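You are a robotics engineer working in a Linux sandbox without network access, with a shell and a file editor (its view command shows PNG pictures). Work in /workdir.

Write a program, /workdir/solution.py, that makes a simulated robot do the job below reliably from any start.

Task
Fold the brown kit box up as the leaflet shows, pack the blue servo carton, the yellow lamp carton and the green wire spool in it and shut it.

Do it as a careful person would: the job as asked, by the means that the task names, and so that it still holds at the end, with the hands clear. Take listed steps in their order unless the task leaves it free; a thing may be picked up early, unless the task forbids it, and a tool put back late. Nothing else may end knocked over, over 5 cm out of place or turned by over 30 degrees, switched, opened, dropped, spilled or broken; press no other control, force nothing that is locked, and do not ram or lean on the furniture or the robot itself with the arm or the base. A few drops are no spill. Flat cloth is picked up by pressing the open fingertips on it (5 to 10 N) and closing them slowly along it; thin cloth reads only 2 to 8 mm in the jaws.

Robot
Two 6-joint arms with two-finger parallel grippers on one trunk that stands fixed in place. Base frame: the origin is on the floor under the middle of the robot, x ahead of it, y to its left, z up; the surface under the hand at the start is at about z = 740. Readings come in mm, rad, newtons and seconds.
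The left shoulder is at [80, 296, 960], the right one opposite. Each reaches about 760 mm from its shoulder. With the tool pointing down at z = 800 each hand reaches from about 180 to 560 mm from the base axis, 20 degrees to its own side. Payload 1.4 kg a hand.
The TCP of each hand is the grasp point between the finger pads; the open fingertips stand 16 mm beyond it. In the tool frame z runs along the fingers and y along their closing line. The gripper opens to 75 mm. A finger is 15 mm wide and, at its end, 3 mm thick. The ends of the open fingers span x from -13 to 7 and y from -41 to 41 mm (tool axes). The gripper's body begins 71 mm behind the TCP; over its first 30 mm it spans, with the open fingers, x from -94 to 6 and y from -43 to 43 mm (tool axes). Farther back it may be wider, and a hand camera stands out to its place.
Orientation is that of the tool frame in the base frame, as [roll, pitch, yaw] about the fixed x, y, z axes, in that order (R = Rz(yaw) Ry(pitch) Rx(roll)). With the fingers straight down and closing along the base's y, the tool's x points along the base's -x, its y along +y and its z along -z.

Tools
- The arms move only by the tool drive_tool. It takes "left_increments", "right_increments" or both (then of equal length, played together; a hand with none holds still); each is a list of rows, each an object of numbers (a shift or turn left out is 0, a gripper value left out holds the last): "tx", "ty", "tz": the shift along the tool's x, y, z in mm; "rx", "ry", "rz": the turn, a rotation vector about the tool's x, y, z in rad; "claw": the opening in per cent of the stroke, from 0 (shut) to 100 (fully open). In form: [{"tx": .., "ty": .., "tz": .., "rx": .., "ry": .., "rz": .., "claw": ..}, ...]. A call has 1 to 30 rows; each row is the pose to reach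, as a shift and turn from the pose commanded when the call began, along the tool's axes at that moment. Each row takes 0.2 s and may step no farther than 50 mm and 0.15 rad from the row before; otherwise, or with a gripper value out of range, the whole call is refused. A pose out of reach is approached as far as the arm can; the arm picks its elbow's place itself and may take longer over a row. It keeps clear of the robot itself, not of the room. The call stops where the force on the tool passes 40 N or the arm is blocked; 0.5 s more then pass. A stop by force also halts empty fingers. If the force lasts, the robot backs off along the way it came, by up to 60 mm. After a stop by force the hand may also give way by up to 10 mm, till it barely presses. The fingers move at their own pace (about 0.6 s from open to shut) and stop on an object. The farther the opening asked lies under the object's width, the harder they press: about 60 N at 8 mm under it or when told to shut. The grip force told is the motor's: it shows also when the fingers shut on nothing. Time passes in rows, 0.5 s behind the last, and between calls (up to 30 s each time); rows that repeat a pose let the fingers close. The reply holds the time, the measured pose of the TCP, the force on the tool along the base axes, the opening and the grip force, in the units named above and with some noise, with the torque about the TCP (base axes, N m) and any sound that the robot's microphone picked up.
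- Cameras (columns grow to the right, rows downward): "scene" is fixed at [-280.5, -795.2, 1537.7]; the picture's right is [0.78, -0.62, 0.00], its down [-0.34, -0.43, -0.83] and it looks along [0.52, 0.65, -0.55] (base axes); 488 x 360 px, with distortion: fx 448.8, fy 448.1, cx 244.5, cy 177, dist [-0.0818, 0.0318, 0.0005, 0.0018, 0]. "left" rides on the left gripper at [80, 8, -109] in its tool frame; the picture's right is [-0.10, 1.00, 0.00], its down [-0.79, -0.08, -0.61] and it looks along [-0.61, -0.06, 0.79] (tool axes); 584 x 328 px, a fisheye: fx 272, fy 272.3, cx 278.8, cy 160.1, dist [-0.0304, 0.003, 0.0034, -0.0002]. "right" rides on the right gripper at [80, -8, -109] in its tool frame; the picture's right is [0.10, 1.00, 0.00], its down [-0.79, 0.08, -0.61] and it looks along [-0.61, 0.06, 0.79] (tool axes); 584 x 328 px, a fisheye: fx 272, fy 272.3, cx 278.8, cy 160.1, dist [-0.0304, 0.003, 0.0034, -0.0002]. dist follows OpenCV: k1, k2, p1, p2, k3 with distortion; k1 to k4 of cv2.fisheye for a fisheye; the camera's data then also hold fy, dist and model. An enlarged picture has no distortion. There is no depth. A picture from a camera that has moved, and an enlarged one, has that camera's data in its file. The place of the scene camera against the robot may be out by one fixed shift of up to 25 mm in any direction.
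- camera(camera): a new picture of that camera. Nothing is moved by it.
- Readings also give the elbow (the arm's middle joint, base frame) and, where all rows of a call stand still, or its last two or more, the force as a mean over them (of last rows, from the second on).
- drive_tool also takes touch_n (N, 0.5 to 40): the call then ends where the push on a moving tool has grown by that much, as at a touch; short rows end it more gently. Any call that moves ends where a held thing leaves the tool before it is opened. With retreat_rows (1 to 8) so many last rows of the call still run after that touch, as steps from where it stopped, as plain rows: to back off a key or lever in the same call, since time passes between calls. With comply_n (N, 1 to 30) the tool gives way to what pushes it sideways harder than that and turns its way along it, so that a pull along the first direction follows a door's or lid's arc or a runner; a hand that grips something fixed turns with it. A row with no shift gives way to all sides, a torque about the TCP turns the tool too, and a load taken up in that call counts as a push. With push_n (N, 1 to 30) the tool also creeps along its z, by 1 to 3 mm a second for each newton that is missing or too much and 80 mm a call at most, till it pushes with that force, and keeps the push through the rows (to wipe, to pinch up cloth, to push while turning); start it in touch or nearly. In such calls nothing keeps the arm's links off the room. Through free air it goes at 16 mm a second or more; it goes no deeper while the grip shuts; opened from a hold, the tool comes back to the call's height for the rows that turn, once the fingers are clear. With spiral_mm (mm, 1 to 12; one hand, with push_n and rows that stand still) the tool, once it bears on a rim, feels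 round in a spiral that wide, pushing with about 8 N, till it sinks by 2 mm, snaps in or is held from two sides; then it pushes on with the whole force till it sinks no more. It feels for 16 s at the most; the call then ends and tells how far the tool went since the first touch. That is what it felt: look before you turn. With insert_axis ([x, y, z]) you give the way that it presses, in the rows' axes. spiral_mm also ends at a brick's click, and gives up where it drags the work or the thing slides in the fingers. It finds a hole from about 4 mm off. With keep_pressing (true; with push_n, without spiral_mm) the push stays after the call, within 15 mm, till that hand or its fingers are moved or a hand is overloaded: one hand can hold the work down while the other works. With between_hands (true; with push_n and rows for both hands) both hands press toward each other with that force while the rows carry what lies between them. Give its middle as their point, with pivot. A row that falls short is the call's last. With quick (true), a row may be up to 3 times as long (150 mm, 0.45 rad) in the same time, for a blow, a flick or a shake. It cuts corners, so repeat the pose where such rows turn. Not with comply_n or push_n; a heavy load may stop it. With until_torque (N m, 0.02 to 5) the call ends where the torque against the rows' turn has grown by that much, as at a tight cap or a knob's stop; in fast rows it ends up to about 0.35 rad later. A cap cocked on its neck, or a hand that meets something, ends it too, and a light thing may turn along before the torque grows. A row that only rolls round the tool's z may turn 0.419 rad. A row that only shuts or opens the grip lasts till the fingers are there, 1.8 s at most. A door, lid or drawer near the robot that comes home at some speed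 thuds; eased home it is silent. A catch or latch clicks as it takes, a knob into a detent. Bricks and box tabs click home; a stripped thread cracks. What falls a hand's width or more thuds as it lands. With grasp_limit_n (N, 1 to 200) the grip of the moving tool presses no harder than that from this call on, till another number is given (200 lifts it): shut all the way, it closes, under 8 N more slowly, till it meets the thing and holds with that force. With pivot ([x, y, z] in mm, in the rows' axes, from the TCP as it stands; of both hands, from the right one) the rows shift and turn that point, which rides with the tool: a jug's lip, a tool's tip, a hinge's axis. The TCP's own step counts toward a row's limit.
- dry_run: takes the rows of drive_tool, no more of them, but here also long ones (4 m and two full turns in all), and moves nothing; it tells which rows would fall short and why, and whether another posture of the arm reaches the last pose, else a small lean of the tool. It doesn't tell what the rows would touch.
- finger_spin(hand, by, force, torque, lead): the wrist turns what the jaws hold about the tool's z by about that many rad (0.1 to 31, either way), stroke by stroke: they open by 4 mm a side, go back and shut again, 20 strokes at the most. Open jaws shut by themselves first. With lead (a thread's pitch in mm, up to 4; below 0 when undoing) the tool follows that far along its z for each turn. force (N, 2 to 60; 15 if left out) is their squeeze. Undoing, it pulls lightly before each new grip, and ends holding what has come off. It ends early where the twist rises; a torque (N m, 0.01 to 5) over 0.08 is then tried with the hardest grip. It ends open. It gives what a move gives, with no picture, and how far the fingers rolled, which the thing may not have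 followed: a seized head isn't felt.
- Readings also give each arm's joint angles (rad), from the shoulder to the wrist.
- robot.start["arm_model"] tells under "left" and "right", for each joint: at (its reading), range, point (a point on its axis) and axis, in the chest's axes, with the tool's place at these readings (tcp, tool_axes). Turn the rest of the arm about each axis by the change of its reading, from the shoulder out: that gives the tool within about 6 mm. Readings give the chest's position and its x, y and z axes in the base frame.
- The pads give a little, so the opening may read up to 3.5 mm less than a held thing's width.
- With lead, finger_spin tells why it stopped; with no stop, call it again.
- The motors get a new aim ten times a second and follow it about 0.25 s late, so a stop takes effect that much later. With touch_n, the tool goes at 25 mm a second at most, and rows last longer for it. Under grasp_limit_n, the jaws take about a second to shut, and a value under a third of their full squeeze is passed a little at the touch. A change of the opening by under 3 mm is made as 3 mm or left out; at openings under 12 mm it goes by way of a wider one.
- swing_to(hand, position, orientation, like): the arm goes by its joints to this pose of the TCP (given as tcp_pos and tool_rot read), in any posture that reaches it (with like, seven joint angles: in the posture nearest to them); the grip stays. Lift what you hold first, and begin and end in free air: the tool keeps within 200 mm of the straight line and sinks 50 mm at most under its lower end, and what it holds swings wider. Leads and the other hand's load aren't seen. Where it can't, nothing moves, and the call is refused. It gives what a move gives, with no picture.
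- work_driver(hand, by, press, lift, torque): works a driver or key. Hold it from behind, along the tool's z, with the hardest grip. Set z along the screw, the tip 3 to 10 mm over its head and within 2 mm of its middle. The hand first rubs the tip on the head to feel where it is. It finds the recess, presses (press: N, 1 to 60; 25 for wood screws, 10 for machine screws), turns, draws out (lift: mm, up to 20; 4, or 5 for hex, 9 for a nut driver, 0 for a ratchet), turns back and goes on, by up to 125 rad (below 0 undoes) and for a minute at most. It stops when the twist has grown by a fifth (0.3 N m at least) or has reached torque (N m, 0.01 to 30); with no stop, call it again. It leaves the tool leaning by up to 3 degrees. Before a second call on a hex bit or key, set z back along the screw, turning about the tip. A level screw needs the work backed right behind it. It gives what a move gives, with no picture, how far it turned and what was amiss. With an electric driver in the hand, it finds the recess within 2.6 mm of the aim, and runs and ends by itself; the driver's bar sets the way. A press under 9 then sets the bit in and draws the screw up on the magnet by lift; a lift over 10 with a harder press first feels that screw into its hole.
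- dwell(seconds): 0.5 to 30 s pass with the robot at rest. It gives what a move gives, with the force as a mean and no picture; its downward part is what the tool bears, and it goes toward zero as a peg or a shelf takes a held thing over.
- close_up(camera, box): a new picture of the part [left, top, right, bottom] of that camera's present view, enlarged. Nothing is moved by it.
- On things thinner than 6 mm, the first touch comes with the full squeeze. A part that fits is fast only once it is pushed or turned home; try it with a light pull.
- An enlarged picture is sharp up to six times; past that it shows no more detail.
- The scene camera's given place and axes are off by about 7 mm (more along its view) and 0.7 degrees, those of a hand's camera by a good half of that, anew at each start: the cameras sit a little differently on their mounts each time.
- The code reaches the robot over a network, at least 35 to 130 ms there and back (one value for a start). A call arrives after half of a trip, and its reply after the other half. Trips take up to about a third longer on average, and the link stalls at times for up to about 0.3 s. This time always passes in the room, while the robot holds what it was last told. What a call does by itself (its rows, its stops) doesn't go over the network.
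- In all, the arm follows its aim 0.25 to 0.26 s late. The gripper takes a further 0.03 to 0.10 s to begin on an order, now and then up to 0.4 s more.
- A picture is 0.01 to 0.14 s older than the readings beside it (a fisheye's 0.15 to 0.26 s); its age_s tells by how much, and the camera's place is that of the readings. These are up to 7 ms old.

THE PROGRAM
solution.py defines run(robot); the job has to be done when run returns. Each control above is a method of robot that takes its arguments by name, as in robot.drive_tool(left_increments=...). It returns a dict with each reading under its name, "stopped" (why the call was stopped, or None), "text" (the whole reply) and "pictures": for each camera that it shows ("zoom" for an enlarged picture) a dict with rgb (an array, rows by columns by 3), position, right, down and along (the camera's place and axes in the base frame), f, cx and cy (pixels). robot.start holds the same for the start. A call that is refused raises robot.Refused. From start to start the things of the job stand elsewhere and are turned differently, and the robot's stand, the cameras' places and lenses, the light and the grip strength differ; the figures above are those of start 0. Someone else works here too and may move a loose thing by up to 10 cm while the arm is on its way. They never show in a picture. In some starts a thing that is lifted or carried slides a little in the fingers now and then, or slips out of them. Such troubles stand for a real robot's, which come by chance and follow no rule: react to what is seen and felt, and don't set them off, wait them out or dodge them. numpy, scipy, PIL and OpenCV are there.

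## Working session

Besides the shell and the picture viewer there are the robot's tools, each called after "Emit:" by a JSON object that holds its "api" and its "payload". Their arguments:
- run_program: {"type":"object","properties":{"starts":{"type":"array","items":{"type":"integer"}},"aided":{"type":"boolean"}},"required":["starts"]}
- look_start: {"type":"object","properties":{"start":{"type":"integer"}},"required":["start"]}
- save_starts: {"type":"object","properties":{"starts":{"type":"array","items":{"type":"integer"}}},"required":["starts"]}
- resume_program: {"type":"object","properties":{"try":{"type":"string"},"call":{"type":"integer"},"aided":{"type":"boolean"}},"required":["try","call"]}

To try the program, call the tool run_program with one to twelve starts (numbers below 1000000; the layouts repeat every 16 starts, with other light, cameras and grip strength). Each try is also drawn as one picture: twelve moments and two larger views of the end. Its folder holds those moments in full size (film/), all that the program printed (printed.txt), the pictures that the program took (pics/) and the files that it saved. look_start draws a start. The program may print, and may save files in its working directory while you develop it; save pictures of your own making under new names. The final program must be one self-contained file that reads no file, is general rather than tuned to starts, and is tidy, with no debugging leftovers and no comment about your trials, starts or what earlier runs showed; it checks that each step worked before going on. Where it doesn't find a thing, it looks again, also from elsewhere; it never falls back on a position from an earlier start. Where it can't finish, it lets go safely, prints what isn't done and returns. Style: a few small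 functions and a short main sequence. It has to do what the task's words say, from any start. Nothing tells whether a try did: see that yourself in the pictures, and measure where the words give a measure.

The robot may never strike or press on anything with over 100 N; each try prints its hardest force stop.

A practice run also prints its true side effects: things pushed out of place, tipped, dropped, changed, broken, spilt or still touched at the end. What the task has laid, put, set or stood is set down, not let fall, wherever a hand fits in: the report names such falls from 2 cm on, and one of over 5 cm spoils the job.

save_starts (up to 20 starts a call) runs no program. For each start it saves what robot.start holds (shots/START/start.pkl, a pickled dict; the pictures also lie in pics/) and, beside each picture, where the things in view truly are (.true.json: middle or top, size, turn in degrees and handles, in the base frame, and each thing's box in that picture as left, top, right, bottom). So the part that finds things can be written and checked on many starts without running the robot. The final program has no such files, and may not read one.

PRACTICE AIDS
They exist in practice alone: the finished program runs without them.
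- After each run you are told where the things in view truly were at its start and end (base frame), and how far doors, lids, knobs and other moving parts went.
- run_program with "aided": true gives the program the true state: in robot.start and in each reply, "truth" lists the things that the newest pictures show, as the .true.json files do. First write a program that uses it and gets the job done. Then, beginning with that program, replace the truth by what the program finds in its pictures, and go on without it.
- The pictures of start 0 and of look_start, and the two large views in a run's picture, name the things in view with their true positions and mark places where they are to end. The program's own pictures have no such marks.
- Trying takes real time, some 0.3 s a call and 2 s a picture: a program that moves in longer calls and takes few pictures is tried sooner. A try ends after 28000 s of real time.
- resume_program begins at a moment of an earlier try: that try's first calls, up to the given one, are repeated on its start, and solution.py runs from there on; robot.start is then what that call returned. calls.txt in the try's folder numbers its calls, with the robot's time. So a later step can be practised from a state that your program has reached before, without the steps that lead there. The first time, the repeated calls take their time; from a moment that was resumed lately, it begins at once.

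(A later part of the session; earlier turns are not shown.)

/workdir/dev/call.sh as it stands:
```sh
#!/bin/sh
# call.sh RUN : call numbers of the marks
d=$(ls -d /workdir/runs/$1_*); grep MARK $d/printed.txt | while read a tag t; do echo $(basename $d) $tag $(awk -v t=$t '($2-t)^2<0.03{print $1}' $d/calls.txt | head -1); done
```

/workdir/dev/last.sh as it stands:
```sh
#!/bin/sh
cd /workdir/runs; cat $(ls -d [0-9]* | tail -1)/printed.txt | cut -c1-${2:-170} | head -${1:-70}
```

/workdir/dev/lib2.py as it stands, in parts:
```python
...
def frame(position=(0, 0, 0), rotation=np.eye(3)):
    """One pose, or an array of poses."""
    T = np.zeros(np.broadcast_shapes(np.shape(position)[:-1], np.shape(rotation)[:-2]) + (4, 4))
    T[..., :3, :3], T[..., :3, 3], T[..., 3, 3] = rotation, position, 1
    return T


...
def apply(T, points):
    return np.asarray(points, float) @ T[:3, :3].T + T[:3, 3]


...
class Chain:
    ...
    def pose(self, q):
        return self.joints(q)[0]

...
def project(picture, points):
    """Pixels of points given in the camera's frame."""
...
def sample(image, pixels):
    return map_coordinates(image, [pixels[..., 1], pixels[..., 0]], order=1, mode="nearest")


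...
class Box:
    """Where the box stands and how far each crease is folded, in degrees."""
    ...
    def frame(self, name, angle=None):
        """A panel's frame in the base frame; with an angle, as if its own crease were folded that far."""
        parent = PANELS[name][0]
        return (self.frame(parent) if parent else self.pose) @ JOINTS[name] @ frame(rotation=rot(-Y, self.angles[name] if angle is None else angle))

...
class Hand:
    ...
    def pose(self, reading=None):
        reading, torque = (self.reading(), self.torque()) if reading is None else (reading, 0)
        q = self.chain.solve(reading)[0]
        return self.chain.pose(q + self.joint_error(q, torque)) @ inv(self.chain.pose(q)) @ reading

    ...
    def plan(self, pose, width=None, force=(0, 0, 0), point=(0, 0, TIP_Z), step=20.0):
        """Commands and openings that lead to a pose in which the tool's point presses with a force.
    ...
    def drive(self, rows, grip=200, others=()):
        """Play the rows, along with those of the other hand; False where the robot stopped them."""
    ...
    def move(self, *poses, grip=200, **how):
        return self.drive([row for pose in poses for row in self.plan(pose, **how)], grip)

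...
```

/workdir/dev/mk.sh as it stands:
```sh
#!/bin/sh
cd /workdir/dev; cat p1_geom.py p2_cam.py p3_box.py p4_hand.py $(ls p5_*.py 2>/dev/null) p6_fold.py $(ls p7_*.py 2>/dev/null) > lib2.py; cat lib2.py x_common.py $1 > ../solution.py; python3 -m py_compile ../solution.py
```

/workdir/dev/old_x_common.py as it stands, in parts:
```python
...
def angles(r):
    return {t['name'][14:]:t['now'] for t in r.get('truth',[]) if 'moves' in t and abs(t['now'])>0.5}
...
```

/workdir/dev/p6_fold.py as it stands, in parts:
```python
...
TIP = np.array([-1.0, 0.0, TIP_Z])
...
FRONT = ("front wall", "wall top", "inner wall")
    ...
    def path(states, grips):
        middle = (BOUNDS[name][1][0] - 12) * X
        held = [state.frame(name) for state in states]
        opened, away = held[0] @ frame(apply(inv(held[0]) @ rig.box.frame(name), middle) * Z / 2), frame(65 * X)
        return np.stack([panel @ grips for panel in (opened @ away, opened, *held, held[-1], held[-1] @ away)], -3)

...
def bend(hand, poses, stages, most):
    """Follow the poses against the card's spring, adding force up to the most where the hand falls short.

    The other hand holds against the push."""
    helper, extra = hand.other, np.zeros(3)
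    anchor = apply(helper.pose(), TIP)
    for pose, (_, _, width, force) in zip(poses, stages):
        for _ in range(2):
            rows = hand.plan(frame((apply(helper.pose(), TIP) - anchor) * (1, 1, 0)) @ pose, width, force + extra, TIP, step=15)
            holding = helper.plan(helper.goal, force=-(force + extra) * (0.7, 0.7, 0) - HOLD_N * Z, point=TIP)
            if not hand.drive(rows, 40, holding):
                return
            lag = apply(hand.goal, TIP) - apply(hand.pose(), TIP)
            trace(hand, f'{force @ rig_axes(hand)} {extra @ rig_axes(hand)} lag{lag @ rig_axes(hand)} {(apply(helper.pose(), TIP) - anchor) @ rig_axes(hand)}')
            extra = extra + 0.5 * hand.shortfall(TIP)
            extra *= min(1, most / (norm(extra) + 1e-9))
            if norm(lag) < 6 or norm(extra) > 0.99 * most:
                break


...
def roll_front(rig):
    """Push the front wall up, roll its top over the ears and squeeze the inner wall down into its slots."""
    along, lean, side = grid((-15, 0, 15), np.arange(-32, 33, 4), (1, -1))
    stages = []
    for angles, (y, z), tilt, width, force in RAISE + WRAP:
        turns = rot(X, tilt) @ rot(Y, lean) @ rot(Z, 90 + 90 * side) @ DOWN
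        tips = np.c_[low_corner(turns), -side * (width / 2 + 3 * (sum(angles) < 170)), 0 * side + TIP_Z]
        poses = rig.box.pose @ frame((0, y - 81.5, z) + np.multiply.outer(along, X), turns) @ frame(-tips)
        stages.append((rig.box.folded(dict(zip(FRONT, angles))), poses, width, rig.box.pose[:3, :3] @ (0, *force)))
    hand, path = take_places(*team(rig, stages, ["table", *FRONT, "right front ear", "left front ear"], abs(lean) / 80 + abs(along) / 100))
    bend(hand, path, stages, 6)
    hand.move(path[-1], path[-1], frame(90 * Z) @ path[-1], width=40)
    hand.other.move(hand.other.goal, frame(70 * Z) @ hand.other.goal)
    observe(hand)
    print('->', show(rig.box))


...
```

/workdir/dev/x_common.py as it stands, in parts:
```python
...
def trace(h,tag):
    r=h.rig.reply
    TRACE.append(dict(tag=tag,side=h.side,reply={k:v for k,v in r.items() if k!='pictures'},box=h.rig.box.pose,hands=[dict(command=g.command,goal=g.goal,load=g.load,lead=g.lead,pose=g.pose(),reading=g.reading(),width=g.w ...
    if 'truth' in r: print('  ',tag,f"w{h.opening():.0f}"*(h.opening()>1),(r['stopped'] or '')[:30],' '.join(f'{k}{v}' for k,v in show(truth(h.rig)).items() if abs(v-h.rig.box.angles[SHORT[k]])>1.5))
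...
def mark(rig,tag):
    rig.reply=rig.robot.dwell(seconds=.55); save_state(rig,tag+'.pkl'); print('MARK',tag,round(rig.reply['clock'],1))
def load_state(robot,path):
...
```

Emit:
{"api": "resume_program", "payload": {"try": "045_start2", "call": 389, "aided": true}}

```text
start 2: the program ran to its end; ended at 850 s after 90 calls; force stops 0; side effects: none; picture: runs/046_start2/film.png
truly, at the start (base frame, mm): brown kit box middle [414.0, -106.0, 741.0], turned -162.0 degrees; blue servo carton middle [397.0, 198.0, 751.0], turned -97.0 degrees; brown kit box inside top [414.0, -108.0, 743.0], turned -162.0 degrees; yellow lamp carton middle [583.0, 174.0, 750.0], turned 151.0 degrees; green wire spool middle [484.0, 276.0, 751.0], turned 77.0 degrees; brown kit box right front ear middle [271.0, -38.0, 741.0], turned to -0.0 degrees (shut 90.0, open 0.0); brown kit box right side middle [303.0, -141.0, 741.0], turned to 0.0 degrees (shut 90.0, open 0.0); brown kit box front wall middle [382.0, -5.0, 741.0], turned to -0.0 degrees (shut 90.0, open 0.0); brown kit box wall top middle [374.0, 21.0, 741.0], turned to -0.0 degrees (shut 90.0, open 0.0); brown kit box inner wall middle [366.0, 47.0, 741.0], turned to 0.0 degrees (shut 90.0, open 0.0); brown kit box right back ear middle [335.0, -241.0, 741.0], turned to 0.0 degrees (shut 90.0, open 0.0); brown kit box back wall middle [446.0, -207.0, 741.0], turned to -0.0 degrees (shut 90.0, open 0.0); brown kit box left front ear middle [492.0, 31.0, 741.0], turned to -0.0 degrees (shut 90.0, open 0.0); brown kit box left side middle [524.0, -71.0, 741.0], turned to 0.0 degrees (shut 90.0, open 0.0); brown kit box right lid wing middle [376.0, -338.0, 741.0], turned to 0.0 degrees (shut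 90.0, open 0.0); brown kit box left back ear middle [556.0, -172.0, 741.0], turned to 0.0 degrees (shut 90.0, open 0.0)
truly, at the end (base frame, mm): brown kit box middle [421.0, -52.0, 741.0], turned 178.0 degrees; blue servo carton middle [397.0, 198.0, 751.0], turned -97.0 degrees; brown kit box inside top [421.0, -54.0, 743.0], turned 178.0 degrees; yellow lamp carton middle [583.0, 174.0, 750.0], turned 151.0 degrees; green wire spool middle [484.0, 276.0, 751.0], turned 77.0 degrees; brown kit box inner wall middle [425.0, 42.0, 802.0], turned to 28.0 degrees (shut 90.0, open 0.0); brown kit box right back ear middle [351.0, -131.0, 767.0], turned to 83.1 degrees (shut 90.0, open 0.0); brown kit box wall top middle [425.0, 59.0, 781.0], turned to 56.1 degrees (shut 90.0, open 0.0); brown kit box left back ear middle [484.0, -136.0, 767.0], turned to 84.2 degrees (shut 90.0, open 0.0); brown kit box back wall middle [416.0, -158.0, 742.0], turned to 0.0 degrees (shut 90.0, open 0.0); brown kit box front wall middle [425.0, 45.0, 760.0], turned to 49.6 degrees (shut 90.0, open 0.0); brown kit box right front ear middle [360.0, 29.0, 767.0], turned to 89.1 degrees (shut 90.0, open 0.0); brown kit box left front ear middle [488.0, 25.0, 768.0], turned to 86.1 degrees (shut 90.0, open 0.0); brown kit box right side middle [328.0, -48.0, 766.0], turned to 86.4 degrees (shut 90.0, open 0.0); brown kit box left side middle [514.0, -56.0, 766.0], turned to 85.9 degrees (shut 90.0, open 0.0); brown kit box lid middle [412.0, -258.0, 742.0], turned to -0.0 degrees (shut 90.0, open 0.0)
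truly, parts that move: brown kit box right front ear turns from 90 (shut) to 0 (open) degrees: -0 at the start, -26.1 to 161.7 on the way, 89.1 at the end; brown kit box right side turns from 90 (shut) to 0 (open) degrees: 0 at the start, 0 to 145.6 on the way, 86.4 at the end; brown kit box front wall turns from 90 (shut) to 0 (open) degrees: -0 at the start, -5.7 to 90.4 on the way, 49.6 at the end; brown kit box wall top turns from 90 (shut) to 0 (open) degrees: -0 at the start, -0 to 97.6 on the way, 56.1 at the end; brown kit box inner wall turns from 90 (shut) to 0 (open) degrees: 0 at the start, -1.4 to 58.8 on the way, 28 at the end; brown kit box right back ear turns from 90 (shut) to 0 (open) degrees: 0 at the start, -26.1 to 148 on the way, 83.1 at the end; brown kit box back wall turns from 90 (shut) to 0 (open) degrees: -0 at the start, -0.2 to 1.5 on the way, 0 at the end; brown kit box left front ear turns from 90 (shut) to 0 (open) degrees: -0 at the start, -22.4 to 153.3 on the way, 86.1 at the end
, 'iw': 5, 'rs': 86, 'rfe': 89, 'rbe': 83, 'ls': 86, 'lfe': 85, 'lbe': 84}
MARK nudged 798.8
team 0.35
hold right [ 5.1 36.8  2.6] [-0.09, -0.18, -0.98]
work left [[0.88, 0.31, -0.35], [-0.47, 0.59, -0.66], [2.21, -207.07, 17.58]]
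   [0. 0. 0.] [0. 0. 0.] lag[-0.3 -1.4  1.3] [-0.  -0.1  0. ]   
   [0. 0. 0.] [ 0.4 -0.6  0.7] lag[-1.   0.1  0.3] [-0.2  0.5  0. ]   
   [0.  1.5 0.7] [ 0.3 -0.5  0.6] lag[ 0.5 -1.8 -3.2] [ 0.2 -0.2  0.1]   fw5 wt40 iw9
   [0. 2. 1.] [ 0.  -0.4  0. ] lag[-0.2  0.2  1.9] [ 0.2 -0.2  0.2]   fw16 wt44 iw9
   [0. 2. 1.] [ 0.3 -0.7  0.5] lag[-0.3  1.4  0.7] [ 0.2 -0.1  0.1] w25  fw35 wt46 iw10
   [0.  1.5 0. ] [ 0.1 -0.3  0.3] lag[ 2.9  1.8 -3.1] [0.  0.2 0. ] w50  fw42 wt59 iw14
   [ 0.   1.5 -1.8] [-0.1  0.5 -0.3] lag[ 2.6  0.4 -1.6] [ 0.2 -0.1 -0.1] w48  fw54 wt67 iw15
   [ 0.   2.  -2.5] [ 0.   0.5 -0.4] lag[2.5 2.7 0.4] [ 0.5 -0.2 -0.1] w44  fw59 wt69 iw15
   [ 0.   3.5 -3. ] [ 0.   1.  -0.5] lag[ 2.2 -3.  -1.9] [ 0.8 -0.3 -0.1] w41  fw79 wt56 iw11 lfe88
   [ 0.  5. -4.] [ 0.7 -0.   0. ] lag[-0.6 -4.1 -1.2] [ 1.  -0.1 -0.1] w41  fw89 wt51 iw10 lfe92
   [ 0.  4. -6.] [ 1.1 -1.1  0.6] lag[-4.3 -4.2  2.6] [ 0.7 -0.1  0.1] w41  fw90 wt58 iw11 rfe93 lfe94
   [ 0.  4. -6.] [ 1.4 -2.4  1.5] lag[-4.5 -4.2  2.3] [ 0.5 -0.3 -0.2] w41  fw90 wt58 iw11 rfe93 lfe94
   [ 0.  0. -6.] [ 1.7 -3.6  2.4] lag[-4.1  6.3  5.1] [-1.2  1.8  0.4] w41  fw80 wt77 iw14 rfe91 lfe88
   [ 0.  0. -6.] [ 0.9 -2.3  1.7] lag[-6.   5.   6.4] [-0.7  1.6  0.2] w41  fw83 wt77 iw14 rfe91 lfe93
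   [-0. -1. -8.] [ 0.2 -1.3  1.3] lag[-6.2 10.8  8.4] [-0.7  1.4  0.2] w41  fw86 wt94 iw15 rs90 rfe91 ls90 lfe92
   [-0. -1. -8.] [-0.4 -0.2  1. ] lag[-6.3 10.3  8.8] [-1.1  1.2  0.4] w41  fw86 wt94 iw15 rs90 rfe91 ls90 lfe91
   [-0. -1. -9.] [-0.9  0.8  0.8] lag[-5.4  4.1  9.2] [ 0.3 -0.  -0.2] w41  fw87 wt92 iw32 rs91 rfe91 ls91 lfe91
   [-0. -1. -9.] [-0.5  0.5  2.2] lag[-3.2  3.1  8.3] [-0.   0.8  0.2] w41  fw87 wt92 iw31 rs90 ls90 lfe90
   [-0. -1. -9.] [0.1 0.1 3.7] lag[-4.4 -0.1  4. ] [-0.6  0.8 -0. ] w37  fw88 wt98 iw32 rs90 ls90 lfe90
   [ 0.  0. -9.] [-0.  -0.1  4.3] lag[-5.6  1.   1.8] [-0.3  0.5  0. ] w30  fw88 wt98 iw45 rs90 ls90 lfe90
   [ 0.  0. -9.] [-0.5 -0.   4. ] lag[-4.5  1.2  2.2] [-0.1 -0.5  0.1] w31  fw88 wt97 iw45 rs90 ls90 lfe90
  SAYS 843.5 stopped in row 1 (left hand): the held thing left the tool; the commanded pose is now the measured one
-> {'fw': 50, 'wt': 56, 'iw': 28, 'rs': 86, 'rfe': 89, 'rbe': 83, 'ls': 86, 'lfe': 86, 'lbe': 84}
MARK end 849.5
```

```bash
cd /workdir/dev; ./last.sh 100 150
```

```text
   squeezed w65  
   tilted w52  wt38 iw13
pry inner wall left along 0.0 lean -24 side -1 tilt 42 -> {'wt': 11, 'rs': 75, 'rfe': 90, 'rbe': 84, 'ls': 75, 'lfe': 86, 'lbe': 85}
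   squeezed w67  
   tilted w52  wt49 iw12
pry inner wall left along 6.666666666666665 lean -24 side -1 tilt 42 -> {'wt': 20, 'rs': 75, 'rfe': 90, 'rbe': 84, 'ls': 75, 'lfe': 86, 'lbe': 85}
   squeezed w66  
   tilted w45  wt57 iw13
pry inner wall left along 0.0 lean -30 side -1 tilt 42 -> {'wt': 27, 'iw': 5, 'rs': 74, 'rfe': 89, 'rbe': 83, 'ls': 75, 'lfe': 85, 'lbe': 84}
MARK pried 743.2
team 0.39
hold right [-63.3  31.6   2.7] [0.03, -0.41, -0.91]
work left [[-0.5, -0.87, -0.0], [-0.3, 0.17, -0.94], [128.41, -3.6, 39.85]]
   [0. 0. 0.] [0. 0. 0.] lag[-1.9 -0.1  1.6] [ 0.   0.1 -0. ]   
   [-2.3 -0.  -0.2] [-0.1 -0.1  0.2] lag[0.6 0.9 2.4] [ 1.1 -1.2 -0.8]   rs92
   held   rs92
-> {'wt': 27, 'iw': 5, 'rs': 86, 'rfe': 89, 'rbe': 83, 'ls': 75, 'lfe': 85, 'lbe': 84}
team -0.28
hold left [ 30.  -53.1   3.5] [-0.0, 0.0, -1.0]
work right [[-0.01, -0.99, 0.15], [0.09, -0.15, -0.98], [-124.42, 1.42, 41.83]]
   [0. 0. 0.] [0. 0. 0.] lag[-1.4 -0.3  1. ] [ 0. -0. -0.]   
   [ 2.1 -0.  -0.2] [-0.1  0.   0.1] lag[ 1.  -4.5  8.8] [-0.1 -0.3  0.5]   ls92
   [ 2.1 -0.  -0.2] [0.2 0.  1.3] lag[ 0.  -2.7  4.1] [ 0.  -0.4  0.4]   ls92
   held   ls92
-> {'wt': 27, 'iw': 5, 'rs': 86, 'rfe': 89, 'rbe': 83, 'ls': 86, 'lfe': 85, 'lbe': 84}
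MARK nudged 798.8
team 0.35
hold right [ 5.1 36.8  2.6] [-0.09, -0.18, -0.98]
work left [[0.88, 0.31, -0.35], [-0.47, 0.59, -0.66], [2.21, -207.07, 17.58]]
   [0. 0. 0.] [0. 0. 0.] lag[-0.3 -1.4  1.3] [-0.  -0.1  0. ]   
   [0. 0. 0.] [ 0.4 -0.6  0.7] lag[-1.   0.1  0.3] [-0.2  0.5  0. ]   
   [0.  1.5 0.7] [ 0.3 -0.5  0.6] lag[ 0.5 -1.8 -3.2] [ 0.2 -0.2  0.1]   fw5 wt40 iw9
   [0. 2. 1.] [ 0.  -0.4  0. ] lag[-0.2  0.2  1.9] [ 0.2 -0.2  0.2]   fw16 wt44 iw9
   [0. 2. 1.] [ 0.3 -0.7  0.5] lag[-0.3  1.4  0.7] [ 0.2 -0.1  0.1] w25  fw35 wt46 iw10
   [0.  1.5 0. ] [ 0.1 -0.3  0.3] lag[ 2.9  1.8 -3.1] [0.  0.2 0. ] w50  fw42 wt59 iw14
   [ 0.   1.5 -1.8] [-0.1  0.5 -0.3] lag[ 2.6  0.4 -1.6] [ 0.2 -0.1 -0.1] w48  fw54 wt67 iw15
   [ 0.   2.  -2.5] [ 0.   0.5 -0.4] lag[2.5 2.7 0.4] [ 0.5 -0.2 -0.1] w44  fw59 wt69 iw15
   [ 0.   3.5 -3. ] [ 0.   1.  -0.5] lag[ 2.2 -3.  -1.9] [ 0.8 -0.3 -0.1] w41  fw79 wt56 iw11 lfe88
   [ 0.  5. -4.] [ 0.7 -0.   0. ] lag[-0.6 -4.1 -1.2] [ 1.  -0.1 -0.1] w41  fw89 wt51 iw10 lfe92
   [ 0.  4. -6.] [ 1.1 -1.1  0.6] lag[-4.3 -4.2  2.6] [ 0.7 -0.1  0.1] w41  fw90 wt58 iw11 rfe93 lfe94
   [ 0.  4. -6.] [ 1.4 -2.4  1.5] lag[-4.5 -4.2  2.3] [ 0.5 -0.3 -0.2] w41  fw90 wt58 iw11 rfe93 lfe94
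   [ 0.  0. -6.] [ 1.7 -3.6  2.4] lag[-4.1  6.3  5.1] [-1.2  1.8  0.4] w41  fw80 wt77 iw14 rfe91 lfe88
   [ 0.  0. -6.] [ 0.9 -2.3  1.7] lag[-6.   5.   6.4] [-0.7  1.6  0.2] w41  fw83 wt77 iw14 rfe91 lfe93
   [-0. -1. -8.] [ 0.2 -1.3  1.3] lag[-6.2 10.8  8.4] [-0.7  1.4  0.2] w41  fw86 wt94 iw15 rs90 rfe91 ls90 lfe92
   [-0. -1. -8.] [-0.4 -0.2  1. ] lag[-6.3 10.3  8.8] [-1.1  1.2  0.4] w41  fw86 wt94 iw15 rs90 rfe91 ls90 lfe91
   [-0. -1. -9.] [-0.9  0.8  0.8] lag[-5.4  4.1  9.2] [ 0.3 -0.  -0.2] w41  fw87 wt92 iw32 rs91 rfe91 ls91 lfe91
   [-0. -1. -9.] [-0.5  0.5  2.2] lag[-3.2  3.1  8.3] [-0.   0.8  0.2] w41  fw87 wt92 iw31 rs90 ls90 lfe90
   [-0. -1. -9.] [0.1 0.1 3.7] lag[-4.4 -0.1  4. ] [-0.6  0.8 -0. ] w37  fw88 wt98 iw32 rs90 ls90 lfe90
   [ 0.  0. -9.] [-0.  -0.1  4.3] lag[-5.6  1.   1.8] [-0.3  0.5  0. ] w30  fw88 wt98 iw45 rs90 ls90 lfe90
   [ 0.  0. -9.] [-0.5 -0.   4. ] lag[-4.5  1.2  2.2] [-0.1 -0.5  0.1] w31  fw88 wt97 iw45 rs90 ls90 lfe90
  SAYS 843.5 stopped in row 1 (left hand): the held thing left the tool; the commanded pose is now the measured one
-> {'fw': 50, 'wt': 56, 'iw': 28, 'rs': 86, 'rfe': 89, 'rbe': 83, 'ls': 86, 'lfe': 86, 'lbe': 84}
MARK end 849.5
```

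```bash
cd /workdir/dev; ./call.sh 046; python3 - <<'EOF'
s=open('p6_fold.py').read()
s=s.replace('''            if not hand.drive(rows, 40, holding):
                return
''','''            if not hand.drive(rows, others=holding) and "held thing" not in (hand.rig.reply["stopped"] or ""):
                return
''')
s=s.replace('''    hand.move(path[-1], path[-1], frame(90 * Z) @ path[-1], width=40)
''','''    hand.drive(hand.plan(hand.goal, 0) * 3)
    trace(hand, 'squeezed')
    hand.drive(hand.plan(path[-1], 30) * 2 + hand.plan(frame(90 * Z) @ path[-1]))
''')
open('p6_fold.py','w').write(s)
EOF
cat > x16.py <<'EOF'
def main(robot):
    rig=load_state(robot,'046_start2/nudged.pkl')
    roll_front(rig); mark(rig,'rolled')
EOF
./mk.sh x16.py
```

```text
046_start2 pried 416
046_start2 nudged 445
046_start2 end 479
```

Emit:
{"api": "resume_program", "payload": {"try": "046_start2", "call": 445, "aided": true}}

```text
start 2: the program ran to its end; ended at 859 s after 42 calls; force stops 0; side effects: none; picture: runs/047_start2/film.png
truly, at the start (base frame, mm): brown kit box middle [414.0, -106.0, 741.0], turned -162.0 degrees; blue servo carton middle [397.0, 198.0, 751.0], turned -97.0 degrees; brown kit box inside top [414.0, -108.0, 743.0], turned -162.0 degrees; yellow lamp carton middle [583.0, 174.0, 750.0], turned 151.0 degrees; green wire spool middle [484.0, 276.0, 751.0], turned 77.0 degrees; brown kit box right front ear middle [271.0, -38.0, 741.0], turned to -0.0 degrees (shut 90.0, open 0.0); brown kit box right side middle [303.0, -141.0, 741.0], turned to 0.0 degrees (shut 90.0, open 0.0); brown kit box front wall middle [382.0, -5.0, 741.0], turned to -0.0 degrees (shut 90.0, open 0.0); brown kit box wall top middle [374.0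, 21.0, 741.0], turned to -0.0 degrees (shut 90.0, open 0.0); brown kit box inner wall middle [366.0, 47.0, 741.0], turned to 0.0 degrees (shut 90.0, open 0.0); brown kit box right back ear middle [335.0, -241.0, 741.0], turned to 0.0 degrees (shut 90.0, open 0.0); brown kit box back wall middle [446.0, -207.0, 741.0], turned to -0.0 degrees (shut 90.0, open 0.0); brown kit box left front ear middle [492.0, 31.0, 741.0], turned to -0.0 degrees (shut 90.0, open 0.0); brown kit box left side middle [524.0, -71.0, 741.0], turned to 0.0 degrees (shut 90.0, open 0.0); brown kit box right lid wing middle [376.0, -338.0, 741.0], turned to 0.0 degrees (shut 90.0, open 0.0); brown kit box left back ear middle [556.0, -172.0, 741.0], turned to 0.0 degrees (shut 90.0, open 0.0)
truly, at the end (base frame, mm): brown kit box middle [421.0, -67.0, 741.0], turned 177.0 degrees; blue servo carton middle [397.0, 198.0, 751.0], turned -97.0 degrees; brown kit box inside top [421.0, -69.0, 743.0], turned 177.0 degrees; yellow lamp carton middle [583.0, 174.0, 750.0], turned 151.0 degrees; green wire spool middle [484.0, 276.0, 751.0], turned 77.0 degrees; brown kit box inner wall middle [425.0, 19.0, 791.0], turned to 59.0 degrees (shut 90.0, open 0.0); brown kit box wall top middle [426.0, 43.0, 783.0], turned to 55.8 degrees (shut 90.0, open 0.0); brown kit box right back ear middle [350.0, -145.0, 767.0], turned to 83.2 degrees (shut 90.0, open 0.0); brown kit box left back ear middle [483.0, -152.0, 767.0], turned to 84.3 degrees (shut 90.0, open 0.0); brown kit box front wall middle [426.0, 29.0, 760.0], turned to 51.7 degrees (shut 90.0, open 0.0); brown kit box back wall middle [415.0, -173.0, 742.0], turned to 0.2 degrees (shut 90.0, open 0.0); brown kit box right front ear middle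 [361.0, 15.0, 767.0], turned to 87.8 degrees (shut 90.0, open 0.0); brown kit box left front ear middle [489.0, 9.0, 768.0], turned to 86.1 degrees (shut 90.0, open 0.0); brown kit box right side middle [328.0, -62.0, 766.0], turned to 86.4 degrees (shut 90.0, open 0.0); brown kit box left side middle [514.0, -72.0, 766.0], turned to 85.9 degrees (shut 90.0, open 0.0); brown kit box lid middle [410.0, -273.0, 742.0], turned to -0.2 degrees (shut 90.0, open 0.0)
truly, parts that move: brown kit box right front ear turns from 90 (shut) to 0 (open) degrees: -0 at the start, -0 to 96.2 on the way, 87.8 at the end; brown kit box right side turns from 90 (shut) to 0 (open) degrees: 0 at the start, 0 to 91.9 on the way, 86.4 at the end; brown kit box front wall turns from 90 (shut) to 0 (open) degrees: -0 at the start, -1.1 to 90.7 on the way, 51.7 at the end; brown kit box wall top turns from 90 (shut) to 0 (open) degrees: -0 at the start, -0 to 98 on the way, 55.8 at the end; brown kit box inner wall turns from 90 (shut) to 0 (open) degrees: 0 at the start, -1.4 to 110.4 on the way, 59 at the end; brown kit box right back ear turns from 90 (shut) to 0 (open) degrees: 0 at the start, 0 to 84.2 on the way, 83.2 at the end; brown kit box back wall turns from 90 (shut) to 0 (open) degrees: -0 at the start, -0.1 to 0.2 on the way, 0.2 at the end; brown kit box left front ear turns from 90 (shut) to 0 (open) degrees: -0 at the start, -0 to 95.9 on the way, 86.1 at the end
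.1] w25  fw33 wt47 iw11
   [0.  1.5 0. ] [ 0.5 -0.5  0.5] lag[ 2.5  0.2 -4.2] [-0.2 -0.5 -0.2] w50  fw39 wt62 iw15
   [ 0.   1.5 -1.8] [ 0.2 -0.  -0.2] lag[1.6 3.9 3.8] [ 0.4 -0.9 -0.1] w48  fw41 wt81 iw16
   [ 0.   2.  -2.5] [0.4 0.3 0.2] lag[1.5 6.9 7.1] [ 0.4 -0.8 -0.2] w45  fw45 wt86 iw15
   [ 0.   2.  -2.5] [0.6 1.  0.6] lag[1.4 5.6 6.1] [ 0.4 -1.  -0.2] w45  fw47 wt86 iw14
   [ 0.   3.5 -3. ] [0.9 1.4 1. ] lag[0.8 0.5 1. ] [ 1.3 -0.5 -0.4] w42  fw69 wt70 iw11 lfe87
   [ 0.  5. -4.] [1.1 1.2 1.3] lag[-2.1 -6.1 -1.2] [ 1.7 -0.6 -0.4] w42  fw91 wt52 iw7 rfe92 lfe94
   [ 0.  5. -4.] [ 1.6 -0.3  2.1] lag[-2.1 -6.  -0.8] [ 1.5 -0.2 -0.4] w42  fw91 wt52 iw7 rfe92 lfe94
   [ 0.  4. -6.] [ 2.1 -1.9  3. ] lag[-7.8 -2.9  3.3] [ 1.2 -0.5 -0.4] w39  fw88 wt65 iw8 rfe91 lfe92
   [ 0.  4. -6.] [ 1.8 -2.3  3.2] lag[-7.8 -3.   3.1] [ 0.6 -0.4 -0.2] w39  fw88 wt65 iw8 rfe91 lfe92
   [ 0.  0. -6.] [ 1.4 -2.8  3.5] lag[-8.6  4.6  5.9] [-0.7  1.  -0.2] w39  fw81 wt79 iw12 rfe91 lfe88
   [ 0.  0. -6.] [ 0.2 -1.5  2.6] lag[-8.8  5.7  6.7] [-0.   0.4 -0.2] w39  fw83 wt80 iw12 rfe91 lfe91
   [-0. -1. -8.] [-1.  -0.   1.6] lag[-9.   7.4 10.1] [-0.1  0.2 -0.1] w43  fw91 wt89 iw16 rs90 rfe96 ls90 lfe96
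   [-0. -1. -8.] [-1.4  0.4  2. ] lag[-8.4  6.8  9.3] [ 0.1 -0.4 -0.3] w42  fw91 wt90 iw15 rs90 rfe96 ls90 lfe96
   [-0. -1. -9.] [-1.8  0.9  2.3] lag[-0.2  1.   7.4] [ 0.7 -0.7 -0.2] w42  fw90 wt97 iw18 rs90 rfe92 ls90 lfe92
   [-0. -1. -9.] [-0.9  0.2  4.2] lag[1.1 0.6 6.2] [-0.7  0.3  0.1] w43  fw90 wt97 iw18 rs90 rfe92 ls90 lfe91
   [-0. -1. -9.] [ 0.1 -0.5  6. ] lag[-1.8  0.8 -1.4] [-0.4  0.7 -0.3] w35  fw90 wt98 iw25 rs90 rfe92 ls90 lfe91
   [ 0.  0. -9.] [-0.3 -0.3  5.4] lag[-0.9 -0.3 -4.5] [-0.  -0.3 -0.3] w32  fw90 wt98 iw33 rs90 rfe91 ls90 lfe90
   [ 0.  0. -9.] [-0.9 -0.   4.2] lag[ 2.3 -0.3 -3. ] [-0.  -0.7 -0.4] w24  fw90 wt98 iw55 rs90 rfe91 ls90 lfe90
   [ 0.  0. -6.] [-1.   0.1  3.7] lag[ 2.8 -1.2 -7. ] [-0.  -0.8 -0.4] w18  fw90 wt88 iw72 rs89 rfe91 ls89 lfe90
   [ 0.  0. -6.] [-1.4  0.3  2.4] lag[ 2.9 -1.3 -6.8] [ 0.2 -0.9 -0.4] w18  fw90 wt88 iw72 rs89 rfe91 ls89 lfe90
   [ 0.  0. -3.] [-1.8  0.5  1.1] lag[ 2.5 -4.  -9.4] [ 0.2 -0.5 -0.5] w12  fw90 wt72 iw99 rs88 rfe91 ls88 lfe90
   [ 0.  0. -3.] [-2.5  0.7 -0.8] lag[ 2.7 -0.5 -8.4] [ 0.8 -0.5 -0.2] w9  fw90 wt70 iw110 rs88 ls88 lfe90
   squeezed w9  fw90 wt70 iw110 rs88 ls88 lfe90
-> {'fw': 52, 'wt': 56, 'iw': 59, 'rs': 86, 'rfe': 88, 'rbe': 83, 'ls': 86, 'lfe': 86, 'lbe': 84}
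MARK rolled 858.1
MARK end 859.3
```

```bash
cd /workdir/dev; ./last.sh 28 190
```

```text
team 0.35
hold right [ 4.9 37.5  3. ] [-0.1, -0.19, -0.98]
work left [[0.88, 0.31, -0.35], [-0.47, 0.59, -0.66], [2.21, -207.07, 17.58]]
   [0. 0. 0.] [0. 0. 0.] lag[-3.  -0.8  2. ] [0. 0. 0.]   
   [0. 0. 0.] [-0.  -0.2  0.3] lag[ 0.5 -0.5 -0.3] [-0.1  0.4  0. ]   
   [0.  1.5 0.7] [ 0.1 -0.4  0.4] lag[ 2.1 -1.5 -3.9] [ 0.6 -0.6 -0.1]   fw5 wt41 iw9
   [0. 2. 1.] [-0.  -0.3 -0.1] lag[1.3 0.5 1.9] [ 0.5 -0.5 -0.3]   fw15 wt45 iw10
   [0. 2. 1.] [ 0.5 -0.7  0.6] lag[1.  1.1 0. ] [ 0.1 -0.4 -0.1] w25  fw33 wt47 iw11
   [0.  1.5 0. ] [ 0.5 -0.5  0.5] lag[ 2.5  0.2 -4.2] [-0.2 -0.5 -0.2] w50  fw39 wt62 iw15
   [ 0.   1.5 -1.8] [ 0.2 -0.  -0.2] lag[1.6 3.9 3.8] [ 0.4 -0.9 -0.1] w48  fw41 wt81 iw16
   [ 0.   2.  -2.5] [0.4 0.3 0.2] lag[1.5 6.9 7.1] [ 0.4 -0.8 -0.2] w45  fw45 wt86 iw15
   [ 0.   2.  -2.5] [0.6 1.  0.6] lag[1.4 5.6 6.1] [ 0.4 -1.  -0.2] w45  fw47 wt86 iw14
   [ 0.   3.5 -3. ] [0.9 1.4 1. ] lag[0.8 0.5 1. ] [ 1.3 -0.5 -0.4] w42  fw69 wt70 iw11 lfe87
   [ 0.  5. -4.] [1.1 1.2 1.3] lag[-2.1 -6.1 -1.2] [ 1.7 -0.6 -0.4] w42  fw91 wt52 iw7 rfe92 lfe94
   [ 0.  5. -4.] [ 1.6 -0.3  2.1] lag[-2.1 -6.  -0.8] [ 1.5 -0.2 -0.4] w42  fw91 wt52 iw7 rfe92 lfe94
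   [ 0.  4. -6.] [ 2.1 -1.9  3. ] lag[-7.8 -2.9  3.3] [ 1.2 -0.5 -0.4] w39  fw88 wt65 iw8 rfe91 lfe92
   [ 0.  4. -6.] [ 1.8 -2.3  3.2] lag[-7.8 -3.   3.1] [ 0.6 -0.4 -0.2] w39  fw88 wt65 iw8 rfe91 lfe92
   [ 0.  0. -6.] [ 1.4 -2.8  3.5] lag[-8.6  4.6  5.9] [-0.7  1.  -0.2] w39  fw81 wt79 iw12 rfe91 lfe88
   [ 0.  0. -6.] [ 0.2 -1.5  2.6] lag[-8.8  5.7  6.7] [-0.   0.4 -0.2] w39  fw83 wt80 iw12 rfe91 lfe91
   [-0. -1. -8.] [-1.  -0.   1.6] lag[-9.   7.4 10.1] [-0.1  0.2 -0.1] w43  fw91 wt89 iw16 rs90 rfe96 ls90 lfe96
   [-0. -1. -8.] [-1.4  0.4  2. ] lag[-8.4  6.8  9.3] [ 0.1 -0.4 -0.3] w42  fw91 wt90 iw15 rs90 rfe96 ls90 lfe96
   [-0. -1. -9.] [-1.8  0.9  2.3] lag[-0.2  1.   7.4] [ 0.7 -0.7 -0.2] w42  fw90 wt97 iw18 rs90 rfe92 ls90 lfe92
   [-0. -1. -9.] [-0.9  0.2  4.2] lag[1.1 0.6 6.2] [-0.7  0.3  0.1] w43  fw90 wt97 iw18 rs90 rfe92 ls90 lfe91
   [-0. -1. -9.] [ 0.1 -0.5  6. ] lag[-1.8  0.8 -1.4] [-0.4  0.7 -0.3] w35  fw90 wt98 iw25 rs90 rfe92 ls90 lfe91
   [ 0.  0. -9.] [-0.3 -0.3  5.4] lag[-0.9 -0.3 -4.5] [-0.  -0.3 -0.3] w32  fw90 wt98 iw33 rs90 rfe91 ls90 lfe90
   [ 0.  0. -9.] [-0.9 -0.   4.2] lag[ 2.3 -0.3 -3. ] [-0.  -0.7 -0.4] w24  fw90 wt98 iw55 rs90 rfe91 ls90 lfe90
   [ 0.  0. -6.] [-1.   0.1  3.7] lag[ 2.8 -1.2 -7. ] [-0.  -0.8 -0.4] w18  fw90 wt88 iw72 rs89 rfe91 ls89 lfe90
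   [ 0.  0. -6.] [-1.4  0.3  2.4] lag[ 2.9 -1.3 -6.8] [ 0.2 -0.9 -0.4] w18  fw90 wt88 iw72 rs89 rfe91 ls89 lfe90
```

```bash
cd /workdir/dev; cat p2_cam.py; cat > an15.py <<'EOF'
from fake import *
globals().update({k:v for k,v in vars(S).items() if not k.startswith('__')})
import glob
best=[]
for f in sorted(glob.glob('../runs/0[34]*/log.pkl')):
    for k,e in enumerate(pickle.load(open(f,'rb'))):
        B=Box(*e['true'])
        if B.angles['front wall']>3: continue
        cam=e['pose']@e['mount']
        for s in (1,-1):
            p=apply(inv(cam),apply(B.pose,(50*s,-75,3)))
            if p[2]>0 and abs(p[0]/p[2])<1 and -0.5<p[1]/p[2]<0.15: best.append((norm(p),f,k,s))
print(sorted(best)[:8])
EOF
python3 an15.py
```

```text
# ---------------------------------------------------------------- pictures

def camera_pose(picture):
    axes = np.transpose([picture["right"], picture["down"], picture["along"]])
    return frame(picture["position"], Rotation.from_matrix(axes).as_matrix())


def project(picture, points):
    """Pixels of points given in the camera's frame."""
    x, y, z = np.moveaxis(points, -1, 0)
    model, k = picture.get("model"), picture.get("dist")
    if model == "fisheye":
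        r = np.hypot(x, y) + 1e-9
        t = np.arctan2(r, z)
        scale = np.where(t < 1.5, t * np.polyval([*k[::-1], 1], t * t), 50.0) / r
        a, b = x * scale, y * scale
    else:
        a, b = x / np.maximum(z, 1e-3), y / np.maximum(z, 1e-3)
        if model == "radial":
            r2 = np.minimum(a * a + b * b, 1.0)
            g = 1 + r2 * (k[0] + r2 * (k[1] + r2 * k[4]))
            a, b = (a * g + 2 * k[2] * a * b + k[3] * (r2 + 2 * a * a),
                    b * g + k[2] * (r2 + 2 * b * b) + 2 * k[3] * a * b)
    return np.stack([picture["f"] * a + picture["cx"], picture.get("fy", picture["f"]) * b + picture["cy"]], -1)


def sample(image, pixels):
    return map_coordinates(image, [pixels[..., 1], pixels[..., 0]], order=1, mode="nearest")


def inside_picture(picture, pixels, margin=2):
    height, width = picture["rgb"].shape[:2]
    return ((pixels >= margin) & (pixels <= (width - 1 - margin, height - 1 - margin))).all(-1)


def edge_normals(picture, points, along, outward):
    """Pixels of edge points (camera's frame) and the edges' outward normals in the picture."""
    pixels = project(picture, points)
    tangent = unit(project(picture, points + 0.3 * along) - pixels)
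    normal = tangent[:, ::-1] * (-1, 1)
    side = ((project(picture, points + 0.3 * outward) - pixels) * normal).sum(1)
    return pixels, normal * np.where(side < 0, -1, 1)[:, None]


def steepest_fall(image, pixels, normal, reach):
    """Where the image falls most steeply along each normal, and by how much."""
    steps = np.arange(-reach - 1.5, reach + 1.51, 0.5)
    line = pixels[:, None] + steps[:, None] * normal[:, None]
    across = normal[:, None, ::-1] * (-1, 1)
    profile = sum(sample(image, line + k * across) for k in (-1, 0, 1)) / 3
    fall = profile[:, :-4] - profile[:, 4:]
    best = np.argmax(fall[:, 1:-1], 1) + 1
    a, b, c = (fall[np.arange(len(best)), best + k] for k in (-1, 0, 1))
    shift = steps[best + 2] + 0.5 * np.clip(0.5 * (a - c) / np.minimum(a - 2 * b + c, -1e-6), -1, 1)
    return pixels + shift[:, None] * normal, b


def robust_fit(residual, x, spread, scale, rounds=4):
    """Gauss-Newton with outliers weighed down; x is counted in units of its spread, with a prior at zero."""
    for _ in range(rounds):
        r = residual(x * spread)
        J = np.transpose([(residual((x + 0.01 * e) * spread) - r) / 0.01 for e in np.eye(len(x))])
        w = 1 / (scale * (1 + (r / scale) ** 2)) ** 2
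        H = J.T @ (w[:, None] * J) + np.eye(len(x))
        x = x - np.linalg.solve(H, J.T @ (w * r) + x)
    return x, H


# ---------------------------------------------------------------- the fingers in their own camera

TIP_Z, FINGER_EDGE_X = 16.0, 6.2
FINGER_SLOPE = ((-35, -25, -15, -5, 5, 14), (-45.0, -37.85, -31.35, -24.95, -18.2, -9.8))
FINGER_THICKNESS = ((-45, -32, -20, -9, -2, 5, 14), (20.3, 14.9, 9.8, 6.0, 4.9, 3.65, 2.05))


def finger_outline(opening):
    """Points of both fingers' silhouettes in the tool frame, with the directions along and out of them."""
    half, rows = opening / 2 + 0.95, []
    for z in np.arange(13, -35, -1.5):
        x, next_x = np.interp([z, z - 1], *FINGER_SLOPE)
        rows.append([(x, half, z), (next_x - x, 0, -1), -Y])
    for z in np.arange(13, -45, -1.5):
        y, next_y = np.interp([z, z - 1], *FINGER_THICKNESS)
        rows.append([(FINGER_EDGE_X, half + y, z), (0, next_y - y, -1), Y])
    rows += [[(FINGER_EDGE_X - 0.4, half + y, TIP_Z - 0.4), Y, X + Z] for y in (1.0, 1.2, 1.4, 1.6)]
    return np.swapaxes(np.vstack([rows, np.array(rows) * (1, -1, 1)]), 0, 1)


def fit_mount(picture, mount, opening):
    """The hand camera's pose in the tool frame, from the fingers' outline; and the share of it that fits."""
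    points, along, outward = finger_outline(opening)
    dark = -picture["rgb"].mean(-1)
    zoom = picture["f"] / 272
    spread, x = np.array([4, 4, 4, 0.006, 0.006, 0.006]), np.zeros(6)
    for reach in zoom * np.array([20, 13, 8, 5, 3, 2, 1.5]):
        T = inv(mount @ exp6(x * spread))
        pixels, normal = edge_normals(picture, apply(T, points), along @ T[:3, :3].T, outward @ T[:3, :3].T)
        edges, fall = steepest_fall(dark, pixels, normal, reach)
        seen = (fall > 8) & inside_picture(picture, edges)

        def residual(v):
            return ((project(picture, apply(inv(mount @ exp6(v)), points)) - edges) * normal).sum(1)[seen]

        x, _ = robust_fit(residual, x, spread, max(0.4 * zoom, reach / 5))
    return mount @ exp6(x * spread), np.sum(abs(residual(x * spread)) < 0.6 * zoom) / len(points)
[(np.float64(162.69445922230705), '../runs/044_start2/log.pkl', 0, -1), (np.float64(164.5289261833936), '../runs/044_start2/log.pkl', 1, -1), (np.float64(173.46026442761527), '../runs/033_start2/log.pkl', 19, -1), (np.float64(184.69864832161434), '../runs/033_start2/log.pkl', 20, -1), (np.float64(187.10248103532908), '../runs/033_start2/log.pkl', 21, -1), (np.float64(199.98087366989316), '../runs/033_start2/log.pkl', 22, 1), (np.float64(208.28889247266167), '../runs/033_start2/log.pkl', 2, 1), (np.float64(215.68730734223686), '../runs/044_start2/log.pkl', 2, 1)]
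```

```bash
cd /workdir/dev; cat > an15.py <<'EOF'
from fake import *
globals().update({k:v for k,v in vars(S).items() if not k.startswith('__')})
rows=[]
for f,k,s in [('044',0,-1),('033',19,-1),('033',22,1),('033',2,1)]:
    e=pickle.load(open(f'../runs/{f}_start2/log.pkl','rb'))[k]; B=Box(*e['true']); cam=e['pose']@e['mount']
    x,y=np.meshgrid(np.arange(20,100,.125),np.arange(-60,-95,-.125))
    px=project(e['pic'],apply(inv(cam)@B.pose,np.stack([s*x,y,3+0*x],-1)))
    im=np.stack([sample(e['pic']['rgb'][...,c].astype(float),px) for c in range(3)],-1).astype(np.uint8).copy()
    for yy in (-74.6,-81.5): cv2.line(im,(0,int((-60-yy)*8)),(30,int((-60-yy)*8)),(255,0,0))
    for xx in (35,65): cv2.line(im,(int((xx-20)*8),0),(int((xx-20)*8),30),(255,0,0))
    rows.append(im); print(apply(inv(B.pose),cam[:3,3]))
cv2.imwrite('../v/a.png',np.vstack([np.hstack(rows[:2]),np.hstack(rows[2:])])[...,::-1])
EOF
python3 an15.py
```

```text
[-116.3 -206.7   71.8]
[-111.7 -208.9   94.4]
[  50.8 -187.1  168.6]
[106.1  22.6 178.3]
```

View /workdir/v/a.png

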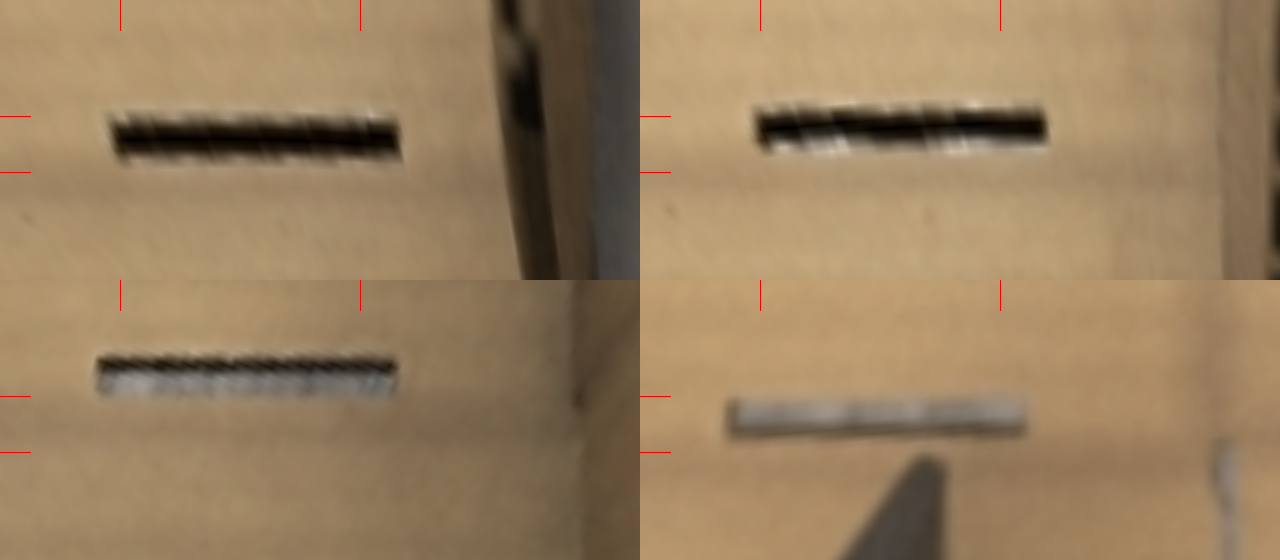

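```bash
cd /workdir/dev; python3 - <<'EOF'
s=open('p6_fold.py').read()
a=s.index("    bend(hand, path, stages, 6)"); b=s.index("    hand.drive(hand.plan(path[-1], 30) * 2")
s=s[:a]+'''    bend(hand, path[:-1], stages, 6)
    seat_tabs(hand, path)


def seat_tabs(hand, path):
    rig = hand.rig
    rig.path = path; rig.worker = hand.side; mark(rig, 'wrapped')
    for grip, down in ((14, 6), (20, 6), (20, 22), (30, 22)):
        hand.drive(hand.plan(path[-1], 0, -down * Z, TIP) + hand.plan(path[-1], 0, -down * Z, TIP) * 6, grip)
        trace(hand, f'squeezed {grip} {down} {rig.reply[hand.side + "_gripper_force"]} {apply(inv(rig.box.pose) @ hand.pose(), TIP)} {[TRUE[n] for n in FRONT]}')
'''+s[b:]
open('p6_fold.py','w').write(s)
EOF
./mk.sh x16.py
```

```text
(no output)
```

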